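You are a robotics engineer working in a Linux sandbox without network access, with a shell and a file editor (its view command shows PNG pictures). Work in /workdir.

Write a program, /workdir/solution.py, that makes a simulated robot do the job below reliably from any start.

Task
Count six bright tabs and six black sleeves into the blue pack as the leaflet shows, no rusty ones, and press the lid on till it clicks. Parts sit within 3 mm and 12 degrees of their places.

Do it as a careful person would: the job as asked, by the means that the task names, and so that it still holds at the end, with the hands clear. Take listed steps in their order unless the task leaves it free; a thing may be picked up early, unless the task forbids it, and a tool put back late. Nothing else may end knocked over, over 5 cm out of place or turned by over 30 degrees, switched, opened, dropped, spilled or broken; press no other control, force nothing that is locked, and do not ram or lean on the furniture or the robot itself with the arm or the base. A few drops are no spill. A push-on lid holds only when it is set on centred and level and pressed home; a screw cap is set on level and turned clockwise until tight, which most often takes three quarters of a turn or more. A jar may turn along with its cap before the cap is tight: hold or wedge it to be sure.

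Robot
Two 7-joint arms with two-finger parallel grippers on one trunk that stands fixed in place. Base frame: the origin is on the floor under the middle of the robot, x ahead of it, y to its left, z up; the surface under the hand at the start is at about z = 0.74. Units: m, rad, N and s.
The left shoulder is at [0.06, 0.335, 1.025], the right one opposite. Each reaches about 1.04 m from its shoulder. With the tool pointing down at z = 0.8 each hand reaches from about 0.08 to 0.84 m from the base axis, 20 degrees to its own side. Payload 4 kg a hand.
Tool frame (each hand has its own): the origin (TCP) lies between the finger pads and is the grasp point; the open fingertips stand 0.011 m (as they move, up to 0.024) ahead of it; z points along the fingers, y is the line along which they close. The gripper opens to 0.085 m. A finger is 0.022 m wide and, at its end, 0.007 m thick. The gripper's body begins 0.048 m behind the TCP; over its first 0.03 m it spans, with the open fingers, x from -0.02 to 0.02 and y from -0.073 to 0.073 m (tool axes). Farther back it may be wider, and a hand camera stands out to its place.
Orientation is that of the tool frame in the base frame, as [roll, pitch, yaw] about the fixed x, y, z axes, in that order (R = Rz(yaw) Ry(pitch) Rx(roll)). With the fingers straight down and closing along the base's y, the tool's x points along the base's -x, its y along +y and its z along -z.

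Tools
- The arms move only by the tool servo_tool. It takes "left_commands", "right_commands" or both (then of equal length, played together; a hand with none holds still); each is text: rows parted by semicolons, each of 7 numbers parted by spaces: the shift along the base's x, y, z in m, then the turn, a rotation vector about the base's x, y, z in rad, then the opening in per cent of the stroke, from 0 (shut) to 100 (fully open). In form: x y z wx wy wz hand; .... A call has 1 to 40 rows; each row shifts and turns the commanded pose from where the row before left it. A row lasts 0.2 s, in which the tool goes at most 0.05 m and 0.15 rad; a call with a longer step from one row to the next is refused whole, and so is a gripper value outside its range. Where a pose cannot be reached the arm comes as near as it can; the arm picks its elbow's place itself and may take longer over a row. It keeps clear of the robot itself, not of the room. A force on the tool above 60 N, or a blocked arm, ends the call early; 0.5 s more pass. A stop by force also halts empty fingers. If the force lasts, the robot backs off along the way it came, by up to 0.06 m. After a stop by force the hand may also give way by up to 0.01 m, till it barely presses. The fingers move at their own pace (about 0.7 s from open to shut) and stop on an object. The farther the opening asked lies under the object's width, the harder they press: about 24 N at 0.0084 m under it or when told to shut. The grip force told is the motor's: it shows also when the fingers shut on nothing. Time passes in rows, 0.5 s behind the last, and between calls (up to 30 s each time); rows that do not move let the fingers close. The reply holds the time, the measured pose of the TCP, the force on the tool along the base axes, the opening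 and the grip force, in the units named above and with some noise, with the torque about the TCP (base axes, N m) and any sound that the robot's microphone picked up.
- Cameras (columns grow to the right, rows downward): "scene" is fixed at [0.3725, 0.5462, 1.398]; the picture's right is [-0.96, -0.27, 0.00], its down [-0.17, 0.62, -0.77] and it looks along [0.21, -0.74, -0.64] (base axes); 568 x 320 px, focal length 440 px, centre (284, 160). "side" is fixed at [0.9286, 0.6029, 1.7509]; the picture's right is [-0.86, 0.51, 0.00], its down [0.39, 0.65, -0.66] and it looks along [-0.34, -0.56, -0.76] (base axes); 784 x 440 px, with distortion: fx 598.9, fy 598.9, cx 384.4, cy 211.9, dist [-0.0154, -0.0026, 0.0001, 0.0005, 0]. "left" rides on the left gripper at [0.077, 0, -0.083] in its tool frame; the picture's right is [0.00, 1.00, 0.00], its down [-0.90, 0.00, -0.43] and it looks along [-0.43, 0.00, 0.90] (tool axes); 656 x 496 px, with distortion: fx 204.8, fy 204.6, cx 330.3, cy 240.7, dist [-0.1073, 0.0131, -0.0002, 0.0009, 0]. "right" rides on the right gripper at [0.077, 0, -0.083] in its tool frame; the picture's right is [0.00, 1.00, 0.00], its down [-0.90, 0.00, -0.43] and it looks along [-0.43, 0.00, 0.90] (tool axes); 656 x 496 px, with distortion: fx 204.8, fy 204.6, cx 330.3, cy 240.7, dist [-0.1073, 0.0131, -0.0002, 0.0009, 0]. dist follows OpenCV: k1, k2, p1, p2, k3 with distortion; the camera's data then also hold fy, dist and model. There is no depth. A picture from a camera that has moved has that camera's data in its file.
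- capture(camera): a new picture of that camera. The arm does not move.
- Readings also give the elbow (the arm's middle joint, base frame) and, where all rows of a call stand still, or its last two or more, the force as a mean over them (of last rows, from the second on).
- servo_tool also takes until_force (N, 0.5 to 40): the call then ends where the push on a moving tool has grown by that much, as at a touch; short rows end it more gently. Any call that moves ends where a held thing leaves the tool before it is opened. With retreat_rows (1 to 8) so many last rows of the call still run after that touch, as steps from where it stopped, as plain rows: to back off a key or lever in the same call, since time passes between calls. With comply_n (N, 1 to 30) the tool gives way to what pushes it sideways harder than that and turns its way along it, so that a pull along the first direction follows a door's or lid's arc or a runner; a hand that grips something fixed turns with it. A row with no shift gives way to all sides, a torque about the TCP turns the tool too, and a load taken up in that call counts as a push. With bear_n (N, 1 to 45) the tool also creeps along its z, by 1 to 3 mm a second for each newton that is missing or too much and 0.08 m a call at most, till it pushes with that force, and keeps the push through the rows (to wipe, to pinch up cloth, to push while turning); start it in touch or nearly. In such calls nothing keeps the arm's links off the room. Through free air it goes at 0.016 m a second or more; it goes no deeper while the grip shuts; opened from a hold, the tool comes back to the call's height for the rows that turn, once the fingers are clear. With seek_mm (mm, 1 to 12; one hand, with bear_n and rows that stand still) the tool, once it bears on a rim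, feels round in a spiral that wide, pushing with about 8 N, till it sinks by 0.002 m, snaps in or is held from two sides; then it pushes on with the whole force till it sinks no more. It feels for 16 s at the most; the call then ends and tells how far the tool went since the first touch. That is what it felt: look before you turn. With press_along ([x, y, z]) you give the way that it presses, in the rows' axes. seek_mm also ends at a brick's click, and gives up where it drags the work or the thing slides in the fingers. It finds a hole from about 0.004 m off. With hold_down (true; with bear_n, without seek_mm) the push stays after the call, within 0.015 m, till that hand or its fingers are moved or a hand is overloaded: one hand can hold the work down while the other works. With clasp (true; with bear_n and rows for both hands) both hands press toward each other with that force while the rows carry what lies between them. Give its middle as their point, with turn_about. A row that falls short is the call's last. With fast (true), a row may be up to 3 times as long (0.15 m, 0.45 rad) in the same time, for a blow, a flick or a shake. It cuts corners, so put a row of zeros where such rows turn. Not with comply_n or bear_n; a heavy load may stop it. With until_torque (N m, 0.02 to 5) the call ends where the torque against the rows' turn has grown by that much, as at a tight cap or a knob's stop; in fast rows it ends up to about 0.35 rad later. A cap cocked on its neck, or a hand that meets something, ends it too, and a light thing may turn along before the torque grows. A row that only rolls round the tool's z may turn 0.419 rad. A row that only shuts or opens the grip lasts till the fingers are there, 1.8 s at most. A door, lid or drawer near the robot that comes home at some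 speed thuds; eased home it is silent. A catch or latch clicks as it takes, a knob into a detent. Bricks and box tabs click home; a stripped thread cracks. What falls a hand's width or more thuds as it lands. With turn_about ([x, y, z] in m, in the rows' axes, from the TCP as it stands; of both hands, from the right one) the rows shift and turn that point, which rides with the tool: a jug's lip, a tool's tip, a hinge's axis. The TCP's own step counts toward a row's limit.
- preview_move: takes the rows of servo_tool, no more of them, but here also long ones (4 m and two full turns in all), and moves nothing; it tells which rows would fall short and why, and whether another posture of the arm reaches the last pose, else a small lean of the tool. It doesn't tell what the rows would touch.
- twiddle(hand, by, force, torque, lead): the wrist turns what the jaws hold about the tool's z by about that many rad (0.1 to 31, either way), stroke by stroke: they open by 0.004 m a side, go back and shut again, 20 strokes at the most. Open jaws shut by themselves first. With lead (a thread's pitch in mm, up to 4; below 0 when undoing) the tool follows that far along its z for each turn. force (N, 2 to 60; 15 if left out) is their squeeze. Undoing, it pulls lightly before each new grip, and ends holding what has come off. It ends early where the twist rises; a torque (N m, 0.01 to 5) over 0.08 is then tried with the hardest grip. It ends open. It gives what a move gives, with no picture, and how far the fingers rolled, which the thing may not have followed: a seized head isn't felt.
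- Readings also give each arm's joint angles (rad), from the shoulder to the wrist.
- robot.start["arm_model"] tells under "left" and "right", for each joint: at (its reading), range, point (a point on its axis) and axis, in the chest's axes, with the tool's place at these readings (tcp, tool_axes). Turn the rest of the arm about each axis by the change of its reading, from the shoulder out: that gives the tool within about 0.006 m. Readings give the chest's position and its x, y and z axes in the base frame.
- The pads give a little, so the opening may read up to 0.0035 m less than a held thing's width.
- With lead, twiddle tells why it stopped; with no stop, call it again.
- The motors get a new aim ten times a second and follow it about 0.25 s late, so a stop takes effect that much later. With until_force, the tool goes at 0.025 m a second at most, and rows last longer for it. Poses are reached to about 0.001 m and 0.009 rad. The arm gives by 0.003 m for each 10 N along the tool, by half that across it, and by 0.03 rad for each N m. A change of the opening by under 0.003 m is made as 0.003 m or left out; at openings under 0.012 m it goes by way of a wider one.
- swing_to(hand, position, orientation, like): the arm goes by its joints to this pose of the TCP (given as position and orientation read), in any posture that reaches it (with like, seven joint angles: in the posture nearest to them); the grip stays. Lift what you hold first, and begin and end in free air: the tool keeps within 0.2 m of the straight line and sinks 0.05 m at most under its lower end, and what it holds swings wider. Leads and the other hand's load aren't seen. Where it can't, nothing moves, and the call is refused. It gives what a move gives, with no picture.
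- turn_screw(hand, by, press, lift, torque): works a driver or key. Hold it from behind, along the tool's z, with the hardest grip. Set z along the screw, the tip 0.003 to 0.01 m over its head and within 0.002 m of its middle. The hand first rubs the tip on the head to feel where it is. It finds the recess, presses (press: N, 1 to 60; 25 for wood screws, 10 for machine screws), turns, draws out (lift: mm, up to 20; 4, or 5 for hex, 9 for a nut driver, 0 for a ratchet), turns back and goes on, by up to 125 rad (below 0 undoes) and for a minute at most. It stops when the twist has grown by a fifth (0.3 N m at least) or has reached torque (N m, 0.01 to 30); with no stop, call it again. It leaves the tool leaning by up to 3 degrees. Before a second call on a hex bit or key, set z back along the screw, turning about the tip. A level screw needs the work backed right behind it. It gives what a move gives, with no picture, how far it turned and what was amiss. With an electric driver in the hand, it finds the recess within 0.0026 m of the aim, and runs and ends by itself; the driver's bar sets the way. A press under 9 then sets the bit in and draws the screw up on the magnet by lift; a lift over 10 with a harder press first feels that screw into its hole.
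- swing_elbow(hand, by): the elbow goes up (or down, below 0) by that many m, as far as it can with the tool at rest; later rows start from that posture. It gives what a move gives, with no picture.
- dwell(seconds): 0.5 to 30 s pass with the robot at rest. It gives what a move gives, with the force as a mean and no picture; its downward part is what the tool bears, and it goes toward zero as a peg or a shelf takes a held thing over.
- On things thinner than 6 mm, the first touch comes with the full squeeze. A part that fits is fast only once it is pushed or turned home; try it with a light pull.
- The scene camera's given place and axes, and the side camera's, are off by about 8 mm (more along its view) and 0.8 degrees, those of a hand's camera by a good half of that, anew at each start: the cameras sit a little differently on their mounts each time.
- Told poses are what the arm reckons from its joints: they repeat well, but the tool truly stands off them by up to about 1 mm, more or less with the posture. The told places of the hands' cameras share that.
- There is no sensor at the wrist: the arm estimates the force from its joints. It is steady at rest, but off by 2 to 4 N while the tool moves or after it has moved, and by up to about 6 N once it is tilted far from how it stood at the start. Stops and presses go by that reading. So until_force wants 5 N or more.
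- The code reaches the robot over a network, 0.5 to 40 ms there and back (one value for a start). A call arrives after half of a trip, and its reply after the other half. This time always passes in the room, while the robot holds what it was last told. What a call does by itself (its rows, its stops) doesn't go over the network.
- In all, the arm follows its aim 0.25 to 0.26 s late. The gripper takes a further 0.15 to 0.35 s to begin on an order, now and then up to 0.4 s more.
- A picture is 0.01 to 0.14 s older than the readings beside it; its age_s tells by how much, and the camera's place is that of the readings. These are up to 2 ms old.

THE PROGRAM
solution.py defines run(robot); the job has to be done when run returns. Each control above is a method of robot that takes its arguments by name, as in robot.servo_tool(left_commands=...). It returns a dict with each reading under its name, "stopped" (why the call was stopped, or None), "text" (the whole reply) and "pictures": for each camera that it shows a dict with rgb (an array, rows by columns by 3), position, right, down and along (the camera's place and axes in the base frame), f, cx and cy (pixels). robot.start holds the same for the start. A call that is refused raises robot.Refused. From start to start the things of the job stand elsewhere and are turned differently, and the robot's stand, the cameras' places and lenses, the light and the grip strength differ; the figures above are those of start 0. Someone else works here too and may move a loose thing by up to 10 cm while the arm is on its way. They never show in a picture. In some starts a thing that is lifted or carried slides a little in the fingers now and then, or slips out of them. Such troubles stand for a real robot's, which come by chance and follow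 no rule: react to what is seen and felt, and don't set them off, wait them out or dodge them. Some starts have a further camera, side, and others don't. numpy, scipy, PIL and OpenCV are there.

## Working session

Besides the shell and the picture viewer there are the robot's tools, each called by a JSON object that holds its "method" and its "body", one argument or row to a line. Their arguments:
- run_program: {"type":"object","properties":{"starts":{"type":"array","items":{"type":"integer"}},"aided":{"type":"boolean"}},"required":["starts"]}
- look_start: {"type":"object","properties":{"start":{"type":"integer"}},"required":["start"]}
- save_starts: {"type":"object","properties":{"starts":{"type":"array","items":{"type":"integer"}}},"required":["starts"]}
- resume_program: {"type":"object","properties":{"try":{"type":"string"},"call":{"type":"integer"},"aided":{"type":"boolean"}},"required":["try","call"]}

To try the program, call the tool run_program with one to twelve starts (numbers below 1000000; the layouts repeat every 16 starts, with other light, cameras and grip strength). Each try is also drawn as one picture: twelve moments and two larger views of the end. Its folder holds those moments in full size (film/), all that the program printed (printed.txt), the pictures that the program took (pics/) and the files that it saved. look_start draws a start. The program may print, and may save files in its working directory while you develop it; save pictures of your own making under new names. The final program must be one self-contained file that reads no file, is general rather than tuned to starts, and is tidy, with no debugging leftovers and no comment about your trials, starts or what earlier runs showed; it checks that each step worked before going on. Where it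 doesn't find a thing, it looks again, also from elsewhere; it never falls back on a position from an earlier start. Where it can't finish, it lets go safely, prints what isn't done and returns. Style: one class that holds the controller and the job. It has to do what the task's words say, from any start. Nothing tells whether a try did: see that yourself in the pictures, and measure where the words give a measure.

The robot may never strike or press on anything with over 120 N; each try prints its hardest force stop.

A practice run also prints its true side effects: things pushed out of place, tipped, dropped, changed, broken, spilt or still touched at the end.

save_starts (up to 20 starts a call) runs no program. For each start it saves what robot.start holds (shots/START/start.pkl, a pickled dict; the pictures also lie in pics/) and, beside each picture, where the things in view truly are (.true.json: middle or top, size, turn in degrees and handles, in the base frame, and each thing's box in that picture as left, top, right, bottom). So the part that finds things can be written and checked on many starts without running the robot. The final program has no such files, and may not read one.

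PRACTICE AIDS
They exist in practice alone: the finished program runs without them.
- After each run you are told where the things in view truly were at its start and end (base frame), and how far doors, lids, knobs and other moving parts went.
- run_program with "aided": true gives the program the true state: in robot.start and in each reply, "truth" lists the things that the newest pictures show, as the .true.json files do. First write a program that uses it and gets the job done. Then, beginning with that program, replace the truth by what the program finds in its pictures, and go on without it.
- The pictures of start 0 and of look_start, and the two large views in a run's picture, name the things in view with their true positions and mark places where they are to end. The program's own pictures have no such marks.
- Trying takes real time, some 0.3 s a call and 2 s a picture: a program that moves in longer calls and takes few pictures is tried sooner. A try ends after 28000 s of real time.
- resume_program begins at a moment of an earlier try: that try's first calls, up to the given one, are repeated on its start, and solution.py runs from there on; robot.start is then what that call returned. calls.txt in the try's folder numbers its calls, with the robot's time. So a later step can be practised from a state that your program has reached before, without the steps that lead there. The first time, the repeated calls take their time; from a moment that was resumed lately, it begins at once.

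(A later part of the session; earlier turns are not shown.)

```bash
cd /workdir && cat src/1_vision.py
```

```text
"""Counts six bright tabs and six black sleeves into the blue pack and presses its lid on."""
from itertools import product
from types import SimpleNamespace

import cv2
import numpy as np
from scipy.optimize import least_squares
from scipy.spatial.transform import Rotation

# The board's frame: u runs along it to the robot's right, v away from the robot, z is the base's.
TABLE_Z, BOARD_Z, RACK_Z, DECK_Z = 0.740, 0.7487, 0.7596, 0.7616
RACK_SEAT_Z, PACK_SEAT_Z, LID_SEAT_Z = 0.751, 0.7518, 0.753
BOARD_HALF, RACK_HALF, DECK_HALF = (0.27, 0.11), (0.0701, 0.0400), (0.07405, 0.02484)
RACKS = [(-0.185, -0.010), (0.185, -0.010)]
RACK_PLACES = [(u + du, v + dv) for u, v in RACKS
               for du, dv in [(d, -0.025) for d in (-0.054, -0.018, 0.018, 0.054)]
               + [(d, 0.025) for d in (-0.036, 0.0, 0.036)]]
PACK_V, SLOT_V, POCKET_V = -0.030, 0.0140, -0.0131
COLUMNS = [(i - 2.5) * 0.02355 for i in range(6)]
TOPS = [((0, 0), BOARD_HALF, BOARD_Z), ((0, PACK_V), DECK_HALF, DECK_Z)] + [(at, RACK_HALF, RACK_Z) for at in RACKS]
WALL_U, LEAFLET_V = 0.455, 0.155
TAB_HALF = np.array([0.005, 0.0005, 0.013])
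SLEEVE_HALF = np.array([0.005, 0.004, 0.0105])
LID_HALF = np.array([0.0775, 0.0285, 0.016])

# The arms and hands.
SIDE = {"left": 1, "right": -1}
UPPER_ARM, FOREARM, HAND_LENGTH = 0.4208, 0.3144, 0.3095
SHOULDER, MID_TWIST = np.array([0.06, 0.335, 1.0247]), 2.88
ELBOW_UP = [0.2, 0.15, 0.0, 1.86, 0.0, 1.13, 1.4]
OPEN, PAD_HALF, TRAVEL_Z = 0.085, 0.011, 0.85
UP, DOWN = np.array([0.0, 0.0, 1.0]), np.diag([-1.0, 1.0, -1.0, 1.0])
CORNERS = np.array(list(product((-1.0, 1.0), repeat=3)))
LID_OUTLINE = CORNERS * (0.0769, 0.0277, 0.0159)


def frame(position=(0, 0, 0), turn=(0, 0, 0)):
    """A 4 x 4 pose from a position and a rotation vector."""
    pose = np.eye(4)
    pose[:3, :3] = cv2.Rodrigues(np.asarray(turn, float))[0]
    pose[:3, 3] = position
    return pose


def flat(x, y, z=0.0, yaw=0.0):
    return frame((x, y, z), (0, 0, yaw))


def raised(pose, height):
    return frame(UP * height) @ pose


def inverse(pose):
    return np.linalg.inv(pose)


def apply(pose, points):
    return np.asarray(points, float) @ pose[:3, :3].T + pose[:3, 3]


def turn_of(pose):
    return Rotation.from_matrix(pose[:3, :3]).as_rotvec()


def yaw_of(pose):
    return np.arctan2(pose[1, 0], pose[0, 0])


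def wrap(angle, period=2 * np.pi):
    return (angle + period / 2) % period - period / 2


def unit(vectors):
    return vectors / np.maximum(np.linalg.norm(vectors, axis=-1, keepdims=True), 1e-12)


def within(points, centre, half, margin=0.0):
    """Which points lie over an axis-aligned rectangle."""
    return np.all(np.abs(np.asarray(points)[..., :2] - centre) < np.add(half, margin), axis=-1)


def grid(u_range, v_range, step, z=0.0):
    u, v = np.meshgrid(np.arange(*u_range, step), np.arange(*v_range, step))
    return np.stack([u, v, np.full_like(u, z)], axis=-1)


def floor_height(points):
    """The height of the table, board, rack or pack under points given in the board's frame."""
    return np.max([np.where(within(points, centre, half), z, TABLE_Z) for centre, half, z in TOPS], axis=0)


def project(view, points):
    """The pixels at which a view shows points; far outside the picture for those out of sight."""
    local = (points - view.pose[:3, 3]) @ view.pose[:3, :3]
    depth = np.maximum(local[..., 2], 1e-4)
    x, y = local[..., 0] / depth, local[..., 1] / depth
    k1, k2, p1, p2, k3 = view.dist
    r2 = x * x + y * y
    radial = 1 + r2 * (k1 + r2 * (k2 + r2 * k3))
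    bent = np.stack([x * radial + 2 * p1 * x * y + p2 * (r2 + 2 * x * x),
                     y * radial + p1 * (r2 + 2 * y * y) + 2 * p2 * x * y], axis=-1)
    return np.where((r2 < view.field)[..., None], bent * view.focal + view.centre, -1e3)


def sample(image, pixels, interpolation=cv2.INTER_LINEAR):
    """An image's values at an array of pixels; 0 outside it."""
    rows = pixels.reshape(len(pixels), -1, 2).astype(np.float32)
    return cv2.remap(image, rows, None, interpolation).reshape(pixels.shape[:-1] + image.shape[2:])


def in_sight(view, pixels):
    return sample(view.free, pixels) > 0.99


def edge(start, end, count, dark_side):
    """Points on a straight edge, each with a neighbour along it and one on its darker side."""
    start, end = np.array(start, float), np.array(end, float)
    points = start + (np.arange(count)[:, None] + 0.5) / count * (end - start)
    return np.stack([points, points + 1e-4 * unit(end - start), points + 1e-4 * np.array(dark_side)], axis=1)


def rectangle(centre, z, half, counts, bright=1):
    """Edge points round a level rectangle that is brighter (1) or darker (-1) than its surroundings."""
    (u, v), (a, b), inset = centre, half, 0.002
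    sides = []
    for s in (-1, 1):
        sides.append(edge((u - a + inset, v + s * b, z), (u + a - inset, v + s * b, z), counts[0], (0, s * bright, 0)))
        sides.append(edge((u + s * a, v - b + inset, z), (u + s * a, v + b - inset, z), counts[1], (s * bright, 0, 0)))
    return np.concatenate(sides)


RACK_EDGES = np.concatenate([rectangle(rack, RACK_Z, RACK_HALF, (30, 18)) for rack in RACKS])
PACK_EDGES = np.concatenate(
    [rectangle((0, 0), DECK_Z, DECK_HALF, (36, 14))]
    + [rectangle((u, POCKET_V), DECK_Z - 0.0006, (0.0058, 0.00504), (2, 2), -1) for u in COLUMNS]
    + [rectangle((u, SLOT_V), DECK_Z - 0.0003, (0.006, 0.0013), (3, 0), -1) for u in COLUMNS])
BOARD_EDGES = np.concatenate([RACK_EDGES, PACK_EDGES + (0, PACK_V, 0)])


def tip_depth(gap):
    """How far the fingertips stand ahead of the TCP at an opening."""
    return np.sqrt(0.05715 ** 2 - (gap / 2 - 0.0049) ** 2) - 0.0323


def finger_edges(gap):
    """The outline of the open finger pads as the hand's camera sees it, in the tool's frame."""
    x, y, z, thick = 0.0095, gap / 2 - 0.0006, tip_depth(gap) - 0.0009, 0.0081
    return np.concatenate([part for s in (-1, 1) for part in (
        edge((x, s * (y + 0.001), z), (x, s * (y + thick - 0.001), z), 6, (0, 0, -1)),
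        edge((x, s * (y + thick), z - 0.001), (x, s * (y + thick), z - 0.007), 3, (0, -s, 0)),
        edge((x - 0.002, s * y, z), (0.002 - x, s * y, z), 8, (0, s, 0)),
        edge((-x, s * y, z - 0.002), (-x, s * y, z - 0.025), 8, (0, s, 0)))])


def silhouette(view, vertices, count):
    """Weights that turn a convex body's vertices into edge points on its outline in a view."""
    pixels = project(view, vertices)
    if pixels.min() < -500:
        return np.zeros((0, 3, len(vertices)))
    hull = cv2.convexHull(pixels.astype(np.float32), returnPoints=False)[:, 0]
    first, second = np.eye(len(vertices))[hull], np.eye(len(vertices))[np.roll(hull, -1)]
    lengths = np.linalg.norm((second - first) @ pixels, axis=1)
    along = np.interp((np.arange(count) + 0.5) / count * lengths.sum(),
                      np.r_[0, np.cumsum(lengths)], np.arange(len(hull) + 1))
    side = along.astype(int)
    step = second[side] - first[side]
    points = first[side] + (along - side)[:, None] * step
    return np.stack([points, points + 0.01 * step, 0.99 * points + 0.01 / len(vertices)], axis=1)


def edge_pixels(view, edges):
    """Where a view shows edge points: their pixels, tangents, and normals toward the darker side."""
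    point, ahead, dark = np.moveaxis(project(view, edges), -2, 0)
    tangent = unit(ahead - point)
    normal = tangent[..., ::-1] * (-1, 1)
    return point, tangent, normal * np.sign(np.sum(normal * (dark - point), axis=-1, keepdims=True))


def find_edges(view, image, edges, reach):
    """The step to dark nearest each edge point within reach pixels: its pixel, normal and contrast."""
    point, tangent, normal = edge_pixels(view, edges)
    offsets = np.arange(-reach - 1.5, reach + 1.51, 0.25)
    line = point[:, None] + offsets[:, None] * normal[:, None]
    profile = np.mean([sample(image, line + s * tangent[:, None], cv2.INTER_CUBIC) for s in (-1, 0, 1)], axis=0)
    drop, offsets = profile[:, :-6] - profile[:, 6:], offsets[4:-4]
    before, here, after = drop[:, :-2], drop[:, 1:-1], drop[:, 2:]
    peaks = np.where((here >= before) & (here >= after), np.maximum(here, 0), 0)
    best = np.arange(len(point)), np.argmax(peaks * np.exp(-0.8 * (offsets / reach) ** 2), axis=1)
    curve = np.minimum(before[best] - 2 * here[best] + after[best], -1e-6)
    offset = offsets[best[1]] + 0.125 * np.clip((before[best] - after[best]) / curve, -1, 1)
    found = point + offset[:, None] * normal
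    return found, normal, np.where(in_sight(view, point) & in_sight(view, found), peaks[best], np.nan)


def fit(views, model, guess, spread, reaches=(4, 2, 1.5), outline=0, channel="grey", sharp=25.0):
    """Fits a model to the edges in some views; gives its parameters and the share of edges that agree.

    The model maps parameters to edge points or, with outline (a number of points), to the vertices of a
    dark convex body. The parameters are expected within about spread of the guess.
    """
    guess, spread = np.array(guess, float), np.array(spread, float)
    values, agreement = guess.copy(), 0.0
    for reach in reaches:
        matches = []
        for view in views:
            shape = model(values)
            weights = silhouette(view, shape, outline) if outline else None
            edges = weights @ shape if outline else shape
            if len(edges):
                found, normal, contrast = find_edges(view, getattr(view, channel), edges, reach)
                matches.append((view, weights, found, normal, contrast))
        strength = np.concatenate([np.minimum(match[4] / sharp, 1) for match in matches] + [[]])
        seen = ~np.isnan(strength)
        if seen.sum() < 2 * len(values):
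            return values, 0.0

        def misses(trial):
            body = model(trial)
            return np.concatenate([
                np.sum((project(view, weights[:, 0] @ body if outline else body[:, 0]) - found) * normal, axis=1)
                for view, weights, found, normal, _ in matches])[seen]

        miss = misses(values)
        slope = np.stack([(misses(values + 1e-3 * step) - miss) / 1e-3 for step in np.diag(spread)], axis=1)
        change = np.zeros(len(values))
        for _ in range(6):
            weight = strength[seen] ** 2 / (1 + ((miss + slope @ change) / (0.4 * reach)) ** 2) ** 2 / 0.25
            change = -np.linalg.solve(slope.T * weight @ slope + np.eye(len(values)),
                                      slope.T @ (weight * miss) + (values - guess) / spread)
        values = values + change * spread
        agreement = np.mean(strength[seen] * (np.abs(miss + slope @ change) < 0.6 * reach))
    return values, agreement


def make_view(picture):
    """A picture with its lens, its told pose and the channels that the searches use."""
    rgb = picture["rgb"].astype(np.float32)
    pose = frame(picture["position"])
    pose[:3, :3] = Rotation.from_matrix(np.stack([picture[k] for k in ("right", "down", "along")], axis=1)).as_matrix()
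    red, green, blue = np.moveaxis(cv2.GaussianBlur(rgb, (0, 0), 0.8) + 8, -1, 0)
    return SimpleNamespace(
        pose=pose, told=pose, focal=np.array([picture["f"], picture.get("fy", picture["f"])]),
        centre=np.array([picture["cx"], picture["cy"]]), dist=picture.get("dist", np.zeros(5)),
        field=0.45 * (rgb.shape[1] / picture["f"]) ** 2, free=np.pad(np.ones_like(red[6:-6, 6:-6]), 6),
        colour=cv2.GaussianBlur(picture["rgb"], (0, 0), 0.6),
        grey=rgb @ np.float32([0.3, 0.59, 0.11]), blueness=(blue - red) / (blue + red), redness=np.log(red / green))


def hide_fingers(view, mount, gap):
    """Marks the part of a hand camera's picture that its own gripper covers."""
    own = SimpleNamespace(**{**vars(view), "pose": mount})
    tip = tip_depth(gap)
    for s in (-1, 1):
        for middle, half in (((0, s * (gap / 2 + 0.004), tip - 0.02), (0.011, 0.0055, 0.0205)),
                             ((0, s * (gap / 2 + 0.011), tip - 0.023), (0.010, 0.0065, 0.017))):
            hull = cv2.convexHull(project(own, CORNERS * half + middle).round().astype(np.int32))
            cv2.fillConvexPoly(view.free, hull, 0)
    view.free[int(project(own, np.array([0.02, 0, tip - 0.035]))[1]):] = 0


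def spot_board(view):
    """The board's rough pose from the pattern of wood, racks and pack, and how well that matches."""
    step = 0.003
    plan = grid((-0.3, 0.301), (-0.135, 0.136), step)
    pattern = np.where(floor_height(plan) == BOARD_Z, -0.3, 0.0)
    pattern[within(plan, (0, PACK_V), DECK_HALF)] = 0.5
    area = grid((-0.75, 0.75), (-0.42, 0.42), step, (BOARD_Z + RACK_Z) / 2)
    best = 0.0, None
    for yaw in np.radians(np.arange(-126, -53, 1.5)):
        points = apply(flat(0.62, 0, 0, yaw), area)
        colour = sample(view.blueness * view.free * (view.grey > 35), project(view, points))
        match = cv2.matchTemplate(colour, pattern.astype(np.float32), cv2.TM_CCOEFF_NORMED)
        _, score, _, (column, row) = cv2.minMaxLoc(match)
        if score > best[0]:
            best = score, flat(*points[row + len(plan) // 2, column + plan.shape[1] // 2, :2], 0, yaw)
    return best


def calibrate(views, mount, gap, board):
    """Finds how a hand camera truly sits, from its views of the board and of its own open fingers.

    Gives the correction of the told camera pose and the board's pose, or None if the views don't agree.
    """
    fingers = apply(inverse(mount), finger_edges(gap))
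    own = [SimpleNamespace(**{**vars(view), "pose": np.eye(4)}) for view in views]
    shifts = np.array(list(product(np.arange(-0.018, 0.0181, 0.0015), repeat=3)))
    point, _, normal = edge_pixels(own[0], fingers + shifts[:, None, None])
    steady = cv2.GaussianBlur(np.mean([view.grey for view in views], axis=0), (0, 0), 1.5)
    shift = shifts[np.argmax(np.sum(sample(steady, point - 2 * normal) - sample(steady, point + 2 * normal), axis=1))]
    shift, agreement = fit(own, lambda p: fingers + p, shift, [0.005] * 3)
    tips = fingers[:, 0].mean(axis=0)

    sightings = []
    for view in views:
        view.pose = view.told @ frame(-shift)
        values, share = fit([view], lambda p: apply(board @ tilted(p), BOARD_EDGES), np.zeros(6),
                            [0.01, 0.01, 0.002, 0.01, 0.01, 0.03], (14, 10, 6, 3, 2, 1.5))
        if share > 0.4:
            sightings.append((view.told, inverse(board @ tilted(values)) @ view.pose))
    if agreement < 0.5 or len(sightings) < 3:
        return None

    def misfit(p):
        correction = frame(p[:3], p[3:6])
        terms = [(apply(inverse(correction), tips) - tips - shift) / (0.0001, 0.0001, 0.0004), p[3:6] / 0.01]
        for told, seen in sightings:
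            error = inverse(told @ correction) @ board @ flat(p[6], p[7], 0, p[8]) @ seen
            terms += [(apply(error, tips * 1.5) - tips * 1.5) / 0.0004, turn_of(error) / 0.0015]
        return np.concatenate(terms)

    p = least_squares(misfit, np.r_[-shift, np.zeros(6)], x_scale=0.001, loss="soft_l1", f_scale=1.5).x
    if np.median(np.abs(misfit(p))) > 1.5:
< truncated lines 313-344 >
...)), (*foot[:2], heading, 0),
                   [0.005, 0.005, 0.5, 0.0005], (6, 5, 3, 2, 2), outline=40)
    return SimpleNamespace(pose=pose(p), half=SLEEVE_HALF, standing=False, share=share)


def fit_sleeve(views, board, place):
    """The sleeve, standing or lying, that best explains the views near a place in the board's frame."""
    middle = apply(board, place)
    views = [view for view in views if in_sight(view, project(view, middle[None]))[0]]
    views = sorted(views, key=lambda view: np.linalg.norm(view.pose[:3, 3] - middle))[:4]
    feet = [np.r_[middle[:2], z] for z in np.unique(floor_height(place + 0.007 * CORNERS))]
    fits = [fit_standing(views, foot) for foot in feet]
    if max(found.share for found in fits) < 0.85:
        outward = place[:2] - np.clip(place[:2], 0.03 - np.array(BOARD_HALF), np.array(BOARD_HALF) - 0.03)
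        heading = yaw_of(board) + np.arctan2(outward[1], outward[0])
        fits += [fit_lying(views, foot, heading + turn) for foot in feet for turn in np.arange(-2, 3) * np.pi / 5]
    return max(fits, key=lambda found: found.share)


def find_sleeves(views, board):
    """The sleeves outside the pack that the views show."""
    plan = grid((-0.5, WALL_U - 0.01), (-0.36, 0.3), 0.0015)
    plan[..., 2] = floor_height(plan)
    points = apply(board, plan)[:, :, None] + np.outer((0.004, 0.015), UP)
    seen, dark = np.zeros(points.shape[:3]), np.zeros(points.shape[:3])
    for view in views:
        around = cv2.morphologyEx(cv2.blur(view.grey, (3, 3)), cv2.MORPH_CLOSE, np.ones((41, 41), np.uint8))
        pixels = project(view, points)
        visible = in_sight(view, pixels)
        seen += visible
        dark += visible * sample(np.float32(view.grey < 0.42 * around), pixels)
    darkness = np.max(dark / np.maximum(seen, 2), axis=-1)
    mask = (darkness > 0.55) & ~within(plan, (0, PACK_V), DECK_HALF, 0.008)
    mask &= ~np.any([within(plan, place, (0.008, 0.008)) for place in RACK_PLACES], axis=0)
    mask &= (plan[..., 1] < LEAFLET_V + 0.01) | (np.abs(plan[..., 0]) > 0.24)
    depth = cv2.distanceTransform(mask.astype(np.uint8), cv2.DIST_L2, 3)
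    depth = cv2.GaussianBlur(depth * np.float32(darkness) ** 3, (0, 0), 1.5)
    sleeves = []
    for _ in range(30):
        peak = np.unravel_index(np.argmax(depth), depth.shape)
        if depth[peak] < 0.6:
            break
        sleeve = fit_sleeve(views, board, plan[peak])
        depth[within(plan, plan[peak][:2], (0.007, 0.007))] = 0
        if sleeve.share > 0.6 and all(distance(sleeve.pose, other.pose) > 0.011 for other in sleeves):
            sleeves.append(sleeve)
            depth[np.all(np.abs(apply(inverse(sleeve.pose), points[:, :, 0])) < SLEEVE_HALF + 0.004, axis=-1)] = 0
    return sorted(sleeves, key=lambda found: -found.share)


def distance(pose, other):
    return np.linalg.norm(pose[:3, 3] - other[:3, 3])


def without_outlines(view, board):
    """The view less the outlines of the board, the racks and the pack, which could pass for the lid's."""
    rims = [((0, 0), BOARD_Z, BOARD_HALF), ((0, 0), TABLE_Z, BOARD_HALF), ((0, 0), TABLE_Z, (WALL_U + 0.005, 0.42))]
    for centre, half, top in [((0, PACK_V), np.add(DECK_HALF, margin), 0.755) for margin in (0, 0.004, 0.012)] + [
            (rack, RACK_HALF, RACK_Z) for rack in RACKS]:
        rims += [(centre, BOARD_Z, half), (centre, top, half)]
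    free = view.free.copy()
    for centre, z, half in rims:
        for pixel in project(view, apply(board, rectangle(centre, z, half, (300, 300))[:, 0])):
            cv2.circle(free, (round(pixel[0]), round(pixel[1])), 4, 0, -1)
    return SimpleNamespace(**{**vars(view), "free": free})


def match_lid(views, pose):
    """Shifts a pose till both the lid's sides and its ends are best seen; gives a score and the new pose."""
    shifts = grid((-0.036, 0.037), (-0.036, 0.037), 0.0015).reshape(-1, 3)
    total, count = np.zeros((len(shifts), 2)), np.full((len(shifts), 2), 3.0 * len(views))
    for view in views:
        edges = silhouette(view, apply(pose, LID_OUTLINE), 70) @ apply(pose, LID_OUTLINE)
        if len(edges):
            normal, pixels = edge_pixels(view, edges)[2], project(view, edges[:, 0] + shifts[:, None])
            contrast = sample(view.redness, pixels - 2 * normal) - sample(view.redness, pixels + 2 * normal)
            on_side = np.abs(unit(edges[:, 1] - edges[:, 0]) @ pose[:3, 0]) > 0.7
            visible, groups = in_sight(view, pixels), np.float32([on_side, ~on_side]).T
            total += (np.clip(contrast / 0.025, -1, 1) * visible) @ groups
            count += visible @ groups
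    scores = np.min(total / count, axis=1)
    return scores.max(), frame(shifts[np.argmax(scores)]) @ pose


def fit_lid(views, pose, board):
    """Fits the outline of the resting lid, inside which the picture is greener, starting from a pose."""
    local = inverse(board) @ pose
    under_rim = floor_height(apply(local, rectangle((0, 0), 0, LID_HALF[:2], (12, 4))[:, 0]))
    level = under_rim.max() == floor_height(local[:3, 3])
    start = flat(*pose[:2, 3], (under_rim.max() if level else under_rim.mean()) + LID_HALF[2], yaw_of(pose))
    spread = [0.003, 0.003, *((0.0003, 0.001, 0.001) if level else (0.003, 0.08, 0.03)), 0.04]
    p, share = fit(views, lambda p: apply(start @ frame(p[:3], p[3:]), LID_OUTLINE), np.zeros(6), spread,
                   (4, 3, 2, 2), outline=140, channel="redness", sharp=0.016)
    return SimpleNamespace(pose=start @ frame(p[:3], p[3:]), half=LID_HALF, share=share)


def guess_lid(views, board):
    """Up to three rough poses for the clear lid, from the green tint that it gives to what lies under it."""
    step = 0.004
    plan = grid((-0.54, WALL_U), (-0.38, 0.28), step)
    plan[..., 2] = floor_height(plan)
    points = apply(board, plan)
    wood = (plan[..., 2] == BOARD_Z) & ~within(plan, (0, PACK_V), DECK_HALF, 0.013)
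    table = (plan[..., 2] == TABLE_Z) & ((plan[..., 1] < LEAFLET_V + 0.01) | (np.abs(plan[..., 0]) > 0.3))
    total, count = np.zeros(plan.shape[:2], np.float32), np.zeros(plan.shape[:2], np.float32)
    for view in views:
        pixels = project(view, points)
        redness, visible = sample(cv2.blur(view.redness, (3, 3)), pixels), in_sight(view, pixels)
        weight = unit(view.pose[:3, 3] - points)[..., 2] ** 4
        for ground, full_tint in ((wood, 0.08), (table, 0.035)):
            ground = cv2.erode(ground.astype(np.uint8), np.ones((3, 3), np.uint8)).astype(bool) & visible
            if ground.sum() > 200:
                total += ground * weight * np.clip((np.median(redness[ground]) - redness) / full_tint, -0.5, 1.5)
                count += ground * weight
    tint = total / (count + 0.05)
    patch = grid((-0.1, 0.101), (-0.1, 0.101), step)
    yaws, scores, guesses = np.arange(24) * np.pi / 24, [], []
    for yaw in yaws:
        local = apply(flat(0, 0, 0, -yaw), patch)
        inside = within(local, (0, 0), LID_HALF[:2], 0.002)
        rim = within(local, (0, 0), LID_HALF[:2], 0.02) & ~inside
        scores.append(cv2.filter2D(tint, -1, np.float32(inside / inside.sum() - 0.8 * rim / rim.sum())))
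    score = np.max(scores, axis=0)
    while len(guesses) < 3 and score.max() > 0.25:
        peak = np.unravel_index(np.argmax(score), score.shape)
        guesses.append(board @ flat(*(plan[peak] + UP * LID_HALF[2]), yaws[np.argmax(scores, axis=0)[peak]]))
        score[within(plan, plan[peak][:2], (0.07, 0.07))] = 0
    return guesses


def find_lid(views, guess, board):
    """The lid, if close views show its outline near a guess."""
    views = [without_outlines(view, board) for view in views]
    score, pose = max([match_lid(views, guess @ flat(0, 0, 0, yaw)) for yaw in np.arange(-15, 16) * 0.04],
                      key=lambda match: match[0])
    return fit_lid(views, pose, board) if score > 0.42 else None


def contrasts(views, pose, heights):
    """How a strip at some heights over a pose differs from its left and right, in the best slanting view.

    Gives its grey, blueness and redness, each less that of both sides, or None if no view shows it well.
    """
    strip = grid((-0.003, 0.0031), heights, 0.001).reshape(-1, 3)[:, (0, 2, 1)]
    points = apply(pose, strip + np.outer((0, -0.011, 0.011), (1, 0, 0))[:, None])
    rays = [(apply(inverse(pose), view.pose[:3, 3]), view) for view in views
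            if in_sight(view, project(view, points)).all()]
    rays = [(np.linalg.norm(ray) + abs(ray[0]), view) for ray, view in rays if 0.45 < -ray[1] / ray[2] < 1.3]
    if not rays:
        return None
    view = min(rays, key=lambda pair: pair[0])[1]
    values = np.array([sample(channel, project(view, points))
                       for channel in (np.log(view.grey + 8), view.blueness, view.redness)])
    return values[:, :1] - values[:, 1:]


def find_tabs(views, board):
    """The tabs that stand in the racks, each marked as rusty or not."""
    tabs = []
    for place in RACK_PLACES:
        pose = board @ flat(*place, RACK_SEAT_Z + TAB_HALF[2])
        seen = contrasts(views, pose, (0.008, 0.0131))
        if seen is not None and np.abs(seen[0]).mean(axis=1).min() > 0.1:
            tabs.append(SimpleNamespace(pose=pose, half=TAB_HALF, rusty=seen[2].mean() > 0.04))
    return tabs


def change(view, old, points):
    """How much the colour at some points differs between two views; mere shadow counts little."""
    now, then = (np.log(sample(v.colour, project(v, points)) + np.float32(25)) for v in (view, old))
    light = np.mean(now - then, axis=-1)
    hue = np.linalg.norm(now - then - light[..., None], axis=-1)
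    light -= np.log(np.median((view.grey[::8, ::8] + 25) / (old.grey[::8, ::8] + 25)))
    return np.hypot(2 * hue, np.where(light > 0, 1.7, 0.8) * light)


def without_things(view, things):
    """The view less the parts that some things cover."""
    free = view.free.copy()
    for thing in things:
        pixels = project(view, apply(thing.pose, CORNERS * (thing.half + 0.0015)))
        if pixels.max() > 0:
            cv2.fillConvexPoly(free, cv2.convexHull(pixels[pixels[:, 0] > -500].round().astype(np.int32)), 0)
    return SimpleNamespace(**{**vars(view), "free": free})


def find_fallen_tab(views, earlier, board, known):
    """The rough pose of a tab that explains what is new since earlier views, beside the known things; or None."""
    pairs = [(without_things(view, known), old) for view in views for old in earlier
             if np.abs(view.told - old.told).max() < 0.025]

    def novelty(points, normals):
        total, count = 0.0, 0.0
        for view, old in pairs:
            ray = view.pose[:3, 3] - points
            weight = in_sight(view, project(view, points)) * (0.15 / np.linalg.norm(ray, axis=-1)) ** 2
            facing = 0.2 + np.abs(np.sum(unit(ray) * normals, axis=-1))
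            total += weight * facing * (np.minimum(change(view, old, points) / 0.18, 1.8) - 1)
            count += weight
        return total, count

    def rate(trials):
        turns = Rotation.from_euler("ZXY", trials[:, 3:]).as_matrix()
        points = trials[:, None, :3] + face @ turns.transpose(0, 2, 1)
        sunk = np.maximum(floor_height(points) - points[..., 2] - 0.0005, 0).mean(axis=1)
        total, count = novelty(apply(board, points), (turns[:, None, :, 1]) @ board[:3, :3].T)
        return total.mean(axis=1) / (count.max(axis=1) + 0.5) - 200 * sunk

    face = grid((-0.004, 0.005), (-0.012, 0.013), 0.004).reshape(-1, 3)[:, (0, 2, 1)]
    plan = grid((-0.33, 0.33), (-0.2, 0.14), 0.002)
    plan[..., 2] = floor_height(plan) + 0.003
    total, count = novelty(apply(board, plan), UP)
    score = cv2.GaussianBlur(np.maximum(total / (count + 0.5) + 0.2, 0) * (count > 0.3), (0, 0), 2.5)
    random, fits = np.random.default_rng(0), []
    for _ in range(3):
        place = plan[np.unravel_index(np.argmax(score), score.shape)]
        score[within(plan, place[:2], (0.02, 0.02))] = 0
        for lie, spin in ((np.pi / 2, 0.0), (0.0, 1.0)):
            spread = np.array([0.004, 0.004, 0.004, 0.5, 0.2, 0.2 + spin / 2])
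            trials = np.r_[place, 0, lie, 0] + random.normal(size=(1200, 6)) * spread * (1, 1, 1, 6, 1, 3)
            for scale in 0.8 ** np.arange(4, 15):
                best = trials[np.argsort(-rate(trials))[:20]]
                trials = np.r_[best, np.repeat(best, 15, axis=0) + random.normal(size=(300, 6)) * spread * scale]
            fits.append((rate(best)[0], best[0]))
    score, p = max(fits, key=lambda found: found[0])
    pose = board @ frame(p[:3], Rotation.from_euler("ZXY", p[3:]).as_rotvec())
    return SimpleNamespace(pose=pose, half=TAB_HALF, share=score) if score > 0.05 else None


def fit_flat_tab(view, middle):
    """The tab that lies flat near a point, by its outline and its window; its z points to the window's end."""
    lines = [(-5, -11, -5, 11), (5, -11, 5, 11), (-3.5, 13, 3.5, 13), (-3.5, -13, 3.5, -13)]
    slits = [(-2.1, 2.5, -2.1, 9.5), (2.1, 2.5, 2.1, 9.5)]
    step, best = 0.0004, (0.0, None)
    patch = grid((-0.024, 0.0241), (-0.024, 0.0241), step)
    for yaw in np.radians(np.arange(0, 360, 3)):
        points = apply(flat(*middle, yaw), patch)
        image = np.log(sample(view.colour, project(view, points)) + np.float32(25))

        def at(x, y):
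            row, column = (np.array([y, x]) / 1000 / step).round().astype(int) + 40
            return image[row:row + 41, column:column + 41]

        sides, window = [], []
        for x0, y0, x1, y1 in lines:
            dx, dy = (0.8, 0) if x0 == x1 else (0, 0.8)
            steps = [at(x + dx, y + dy) - at(x - dx, y - dy) for x, y in np.linspace((x0, y0), (x1, y1), 7)]
            sides.append(np.tanh(np.linalg.norm(steps, axis=-1) / 0.2).mean(axis=0))
        for x0, y0, x1, y1 in slits:
            ridge = [(at(x, y) - at(x - 2, y)) * (at(x, y) - at(x + 2, y)) for x, y in np.linspace((x0, y0), (x1, y1), 5)]
            window.append(np.tanh(np.sqrt(np.maximum(np.sum(ridge, axis=-1), 0)) / 0.15).mean(axis=0))
        score = np.prod(sides + window, axis=0) ** (1 / 6)
        peak = np.unravel_index(np.argmax(score), score.shape)
        if score[peak] > best[0]:
            best = score[peak], flat(*points[40:, 40:][peak], yaw + np.pi / 2) @ LYING
    return SimpleNamespace(pose=best[1], half=TAB_HALF, share=best[0])


def sight(view, pose, edges):
    """The pose of the board or the pack as one view shows it; None if it isn't near the given one."""
    p, share = fit([view], lambda p: apply(pose @ tilted(p), edges), np.zeros(6),
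                   [0.003, 0.003, 0.0004, 0.001, 0.001, 0.02], (5, 3, 2, 1.5), sharp=15)
    return pose @ flat(*p[:3], p[5]) if share > 0.4 else None


def registered(views, board):
    """The views, each shifted so that it shows the board at the same pose."""
    sightings = [(view, sight(view, board, BOARD_EDGES)) for view in views]
    return [view if seen is None else SimpleNamespace(**{**vars(view), "pose": board @ inverse(seen) @ view.pose})
            for view, seen in sightings]
```

```bash
cd /workdir && sed -n 310,348p src/1_vision.py; cat src/2_reach.py
```

```text
    p = least_squares(misfit, np.r_[-shift, np.zeros(6)], x_scale=0.001, loss="soft_l1", f_scale=1.5).x
    if np.median(np.abs(misfit(p))) > 1.5:
        return None
    return frame(p[:3], p[3:6]), board @ flat(p[6], p[7], 0, p[8])


def tilted(p):
    """A small shift and turn about a point at the height of the racks."""
    return frame(p[:3] + UP * RACK_Z, p[3:6]) @ frame(-UP * RACK_Z)


LYING = frame(turn=(0, np.pi / 2, 0)) @ flat(0, 0, 0, np.pi / 2)


def oval_tube(radius, squash):
    """The vertices of a sleeve along z; squash is the oval's ellipticity as a vector of twice its angle."""
    angles = np.linspace(0, 2 * np.pi, 24, endpoint=False)
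    ring = np.stack([np.cos(angles), np.sin(angles)], axis=1)
    ring = ring @ [[radius + squash[0], squash[1]], [squash[1], radius - squash[0]]]
    return np.concatenate([np.c_[ring, np.full(len(ring), s * SLEEVE_HALF[2])] for s in (-1, 1)])


def fit_standing(views, foot, reaches=(5, 3, 2, 1.5)):
    p, share = fit(views, lambda p: oval_tube(p[3], p[4:]) + p[:3], np.r_[foot + UP * SLEEVE_HALF[2], 0.0045, 0, 0],
                   [0.005, 0.005, 0.0005, 0.0002, 0.0005, 0.0005], reaches, outline=40)
    return SimpleNamespace(pose=flat(p[0], p[1], foot[2] + SLEEVE_HALF[2], np.arctan2(p[5], p[4]) / 2),
                           half=SLEEVE_HALF, standing=True, share=share)


def fit_lying(views, foot, heading):
    def pose(p):
        return flat(p[0], p[1], foot[2] + SLEEVE_HALF[1], p[2]) @ LYING

    p, share = fit(views, lambda p: apply(pose(p), oval_tube(0.0044, (p[3], 0))), (*foot[:2], heading, 0),
                   [0.005, 0.005, 0.5, 0.0005], (6, 5, 3, 2, 2), outline=40)
    return SimpleNamespace(pose=pose(p), half=SLEEVE_HALF, standing=False, share=share)




def aimed(tips, yaw, lean=0.0, roll=0.0, gap=0.01):
    """The tool's pose with its fingertips at a point; at yaw 0 the camera is on the side of -x.

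    The fingers lean toward the camera's side by lean, and about the tool's x by roll.
    """
    attitude = frame(turn=(0, lean, 0)) @ frame(turn=(roll, 0, 0))
    return flat(*tips, yaw) @ attitude @ DOWN @ frame((0, 0, -tip_depth(gap)))


def wrist_from_shoulder(hand, pose):
    return apply(pose, (0, 0, -HAND_LENGTH)) - SHOULDER * (1, SIDE[hand], 1)


def split(hand, pose):
    """A tool pose as position, tilt from straight down, and yaw counted the way that the wrist can turn."""
    tilt = unit(np.cross(-UP, pose[:3, 2])) * np.arccos(np.clip(-pose[2, 2], -1, 1))
    wrist = wrist_from_shoulder(hand, pose)
    middle = np.arctan2(wrist[1], wrist[0]) + SIDE[hand] * MID_TWIST
    return np.r_[pose[:3, 3], tilt, middle + wrap(yaw_of(frame(turn=-tilt) @ pose @ DOWN) - middle)]


def path(hand, start, end, step):
    """Poses from start to end, one for each row of a move."""
    first, last = split(hand, start), split(hand, end)
    way = last - first
    count = np.ceil(max(np.linalg.norm(way[:3]) / step, (np.linalg.norm(way[3:6]) + abs(way[6])) / 0.14, 1))
    return [frame(p[:3], p[3:6]) @ flat(0, 0, 0, p[6]) @ DOWN for p in np.linspace(first, last, int(count) + 1)[1:]]


def strain(hand, pose):
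    """How awkward a tool pose is for an arm with its elbow up; infinite where it is out of reach."""
    wrist = wrist_from_shoulder(hand, pose)
    reach = np.linalg.norm(wrist)
    if not 0.3 < reach < 0.72 or wrist[0] < 0.2:
        return np.inf
    elbow_axis = unit(np.cross(UP, wrist))
    dip = np.arccos((FOREARM ** 2 + reach ** 2 - UPPER_ARM ** 2) / (2 * FOREARM * reach))
    forearm = apply(frame(turn=elbow_axis * dip), wrist / reach)
    wrist_axis = unit(np.cross(forearm, pose[:3, 2]))
    bend = np.arccos(forearm @ pose[:3, 2])
    twist = wrap(SIDE[hand] * np.arctan2(-wrist_axis @ pose[:3, 0], wrist_axis @ pose[:3, 1]) - MID_TWIST)
    if not 0.35 < bend < 1.85 or abs(twist) > 2.5 or wrist_axis @ elbow_axis < -0.1:
        return np.inf
    return (reach / 0.72) ** 12 + (twist / 2.5) ** 4 + ((bend - 1.1) / 0.75) ** 4 + 1 - wrist_axis @ elbow_axis


def within_reach(hand, pose):
    """The pose with the fingers leaning away from the shoulder as far as it takes to reach it."""
    outward = unit(np.cross(-UP, wrist_from_shoulder(hand, pose)))
    poses = [frame(pose[:3, 3], outward * lean) @ frame(turn=turn_of(pose)) for lean in np.arange(0, 0.8, 0.03)]
    return next((p for p in poses if np.linalg.norm(wrist_from_shoulder(hand, p)) < 0.712), poses[-1])


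def hand_boxes(gap):
    """The middles and half sizes of boxes round the fingers, the gripper and its camera, in the tool's frame."""
    tip = tip_depth(gap)
    boxes = [((0, 0, -0.068), (0.02, 0.073, 0.02)), ((0, 0, -0.21), (0.048, 0.048, 0.13)),
             ((0.07, 0, -0.1), (0.033, 0.025, 0.026))]
    for s in (-1, 1):
        boxes += [((0, s * (gap / 2 + 0.004), tip - 0.019), (0.011, 0.004, 0.019)),
                  ((0, s * (gap / 2 + 0.011), tip - 0.025), (0.011, 0.004, 0.015)),
                  ((0, s * (gap / 2 + 0.018), tip - 0.055), (0.018, 0.018, 0.017))]
    return np.moveaxis(np.array(boxes), 1, 0)


def clearance(pose, boxes, things):
    """The narrowest gap between some boxes that ride with a pose and any of the things."""
    if not things:
        return np.inf
    middles, halves = boxes
    local, sizes = inverse(pose) @ np.array([t.pose for t in things]), np.array([t.half for t in things])
    axes, apart = local[:, :3, :3], local[:, :3, 3] - middles[:, None]
    along_own = np.abs(apart) - halves[:, None] - np.einsum("mij,mj->mi", np.abs(axes), sizes)
    along_theirs = np.abs(np.einsum("nmi,mij->nmj", apart, axes)) - np.einsum("ni,mij->nmj", halves, np.abs(axes))
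    return np.maximum(along_own.max(axis=-1), (along_theirs - sizes).max(axis=-1)).min()


def fixtures(board):
    """Boxes for the table, the board, the racks, the pack, the leaning leaflet and the wall."""
    blocks = [((0, 0), (1, 1), TABLE_Z), ((0, 0), BOARD_HALF, BOARD_Z), ((WALL_U + 0.1, 0), (0.12, 1), 2),
              ((0, PACK_V), np.add(DECK_HALF, 0.002), DECK_Z), ((0, PACK_V), np.add(DECK_HALF, 0.012), 0.755)]
    blocks += [(rack, RACK_HALF, RACK_Z) for rack in RACKS]
    leaflet = board @ frame((0, LEAFLET_V, TABLE_Z), (-0.58, 0, 0)) @ frame((0, 0.02, 0.16))
    return [SimpleNamespace(pose=leaflet, half=(0.25, 0.02, 0.17))] + [
        SimpleNamespace(pose=board @ flat(*middle), half=(*half, top)) for middle, half, top in blocks]


def grasps(heights, leans, yaws=(0, np.pi), shifts=(0,), rolls=(0,), gap=0.01):
    """Tool poses about an upright thing's middle, with the lowest corner of the pads at the given heights."""
    return [flat(0, 0, 0, yaw) @ aimed((shift, 0, height + PAD_HALF * abs(np.sin(lean))), 0, lean, roll, gap)
            for height, lean, yaw, shift, roll in product(heights, leans, yaws, shifts, rolls)]


def low_grasps(yaws, leans, shifts, rolls):
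    """Tool poses in a lying sleeve's frame, with the lowest part of the pads just above the floor."""
    return [inverse(LYING) @ flat(0, 0, 0, yaw) @ aimed((shift, 0, 0.017 * abs(roll) - 0.003), 0, lean, roll)
            @ frame((np.sign(lean) * PAD_HALF, 0, 0))
            for yaw, lean, shift, roll in product(yaws, leans, shifts, rolls)
            if lean == 0 or shift * np.sign(lean) > -0.008]


def turned(poses, count):
    """Each pose at so many headings."""
    return [frame(pose[:3, 3], UP * 2 * np.pi * i / count) @ frame(turn=turn_of(pose))
            for pose in poses for i in range(count)]


TAB_GRASPS = grasps([0.001, 0.006], np.arange(-5, 6) * 0.1)
SLEEVE_GRASPS = grasps([0.0025, 0.0045], [0], shifts=(0, -0.005, 0.005)) + grasps([0.002], [-0.2, -0.1, 0.1, 0.2])
FETCH_GRASPS = grasps([-0.005, 0.0, 0.004], [0], np.arange(24) * np.pi / 12, (0, -0.006, 0.006)) + grasps(
    [-0.007, -0.001], np.arange(-5, 0) * 0.15, np.arange(24) * np.pi / 12)
LYING_GRASPS = low_grasps((0, np.pi), np.arange(-5, 3) * 0.15, (0, -0.005, 0.005, -0.01, 0.01), (0, -0.1, 0.1))
RAISING_GRASPS = low_grasps([0], (0.95, 1.05), [0.0055], [0])
LID_GRASPS = grasps([-0.004], np.arange(-2, 3) * 0.1, gap=2 * LID_HALF[1])
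LID_FETCH_GRASPS = grasps([-0.002, 0.004], np.arange(-4, 5) * 0.12, shifts=(0, -0.025, 0.025),
                          rolls=np.arange(-3, 4) * 0.08, gap=2 * LID_HALF[1])
```

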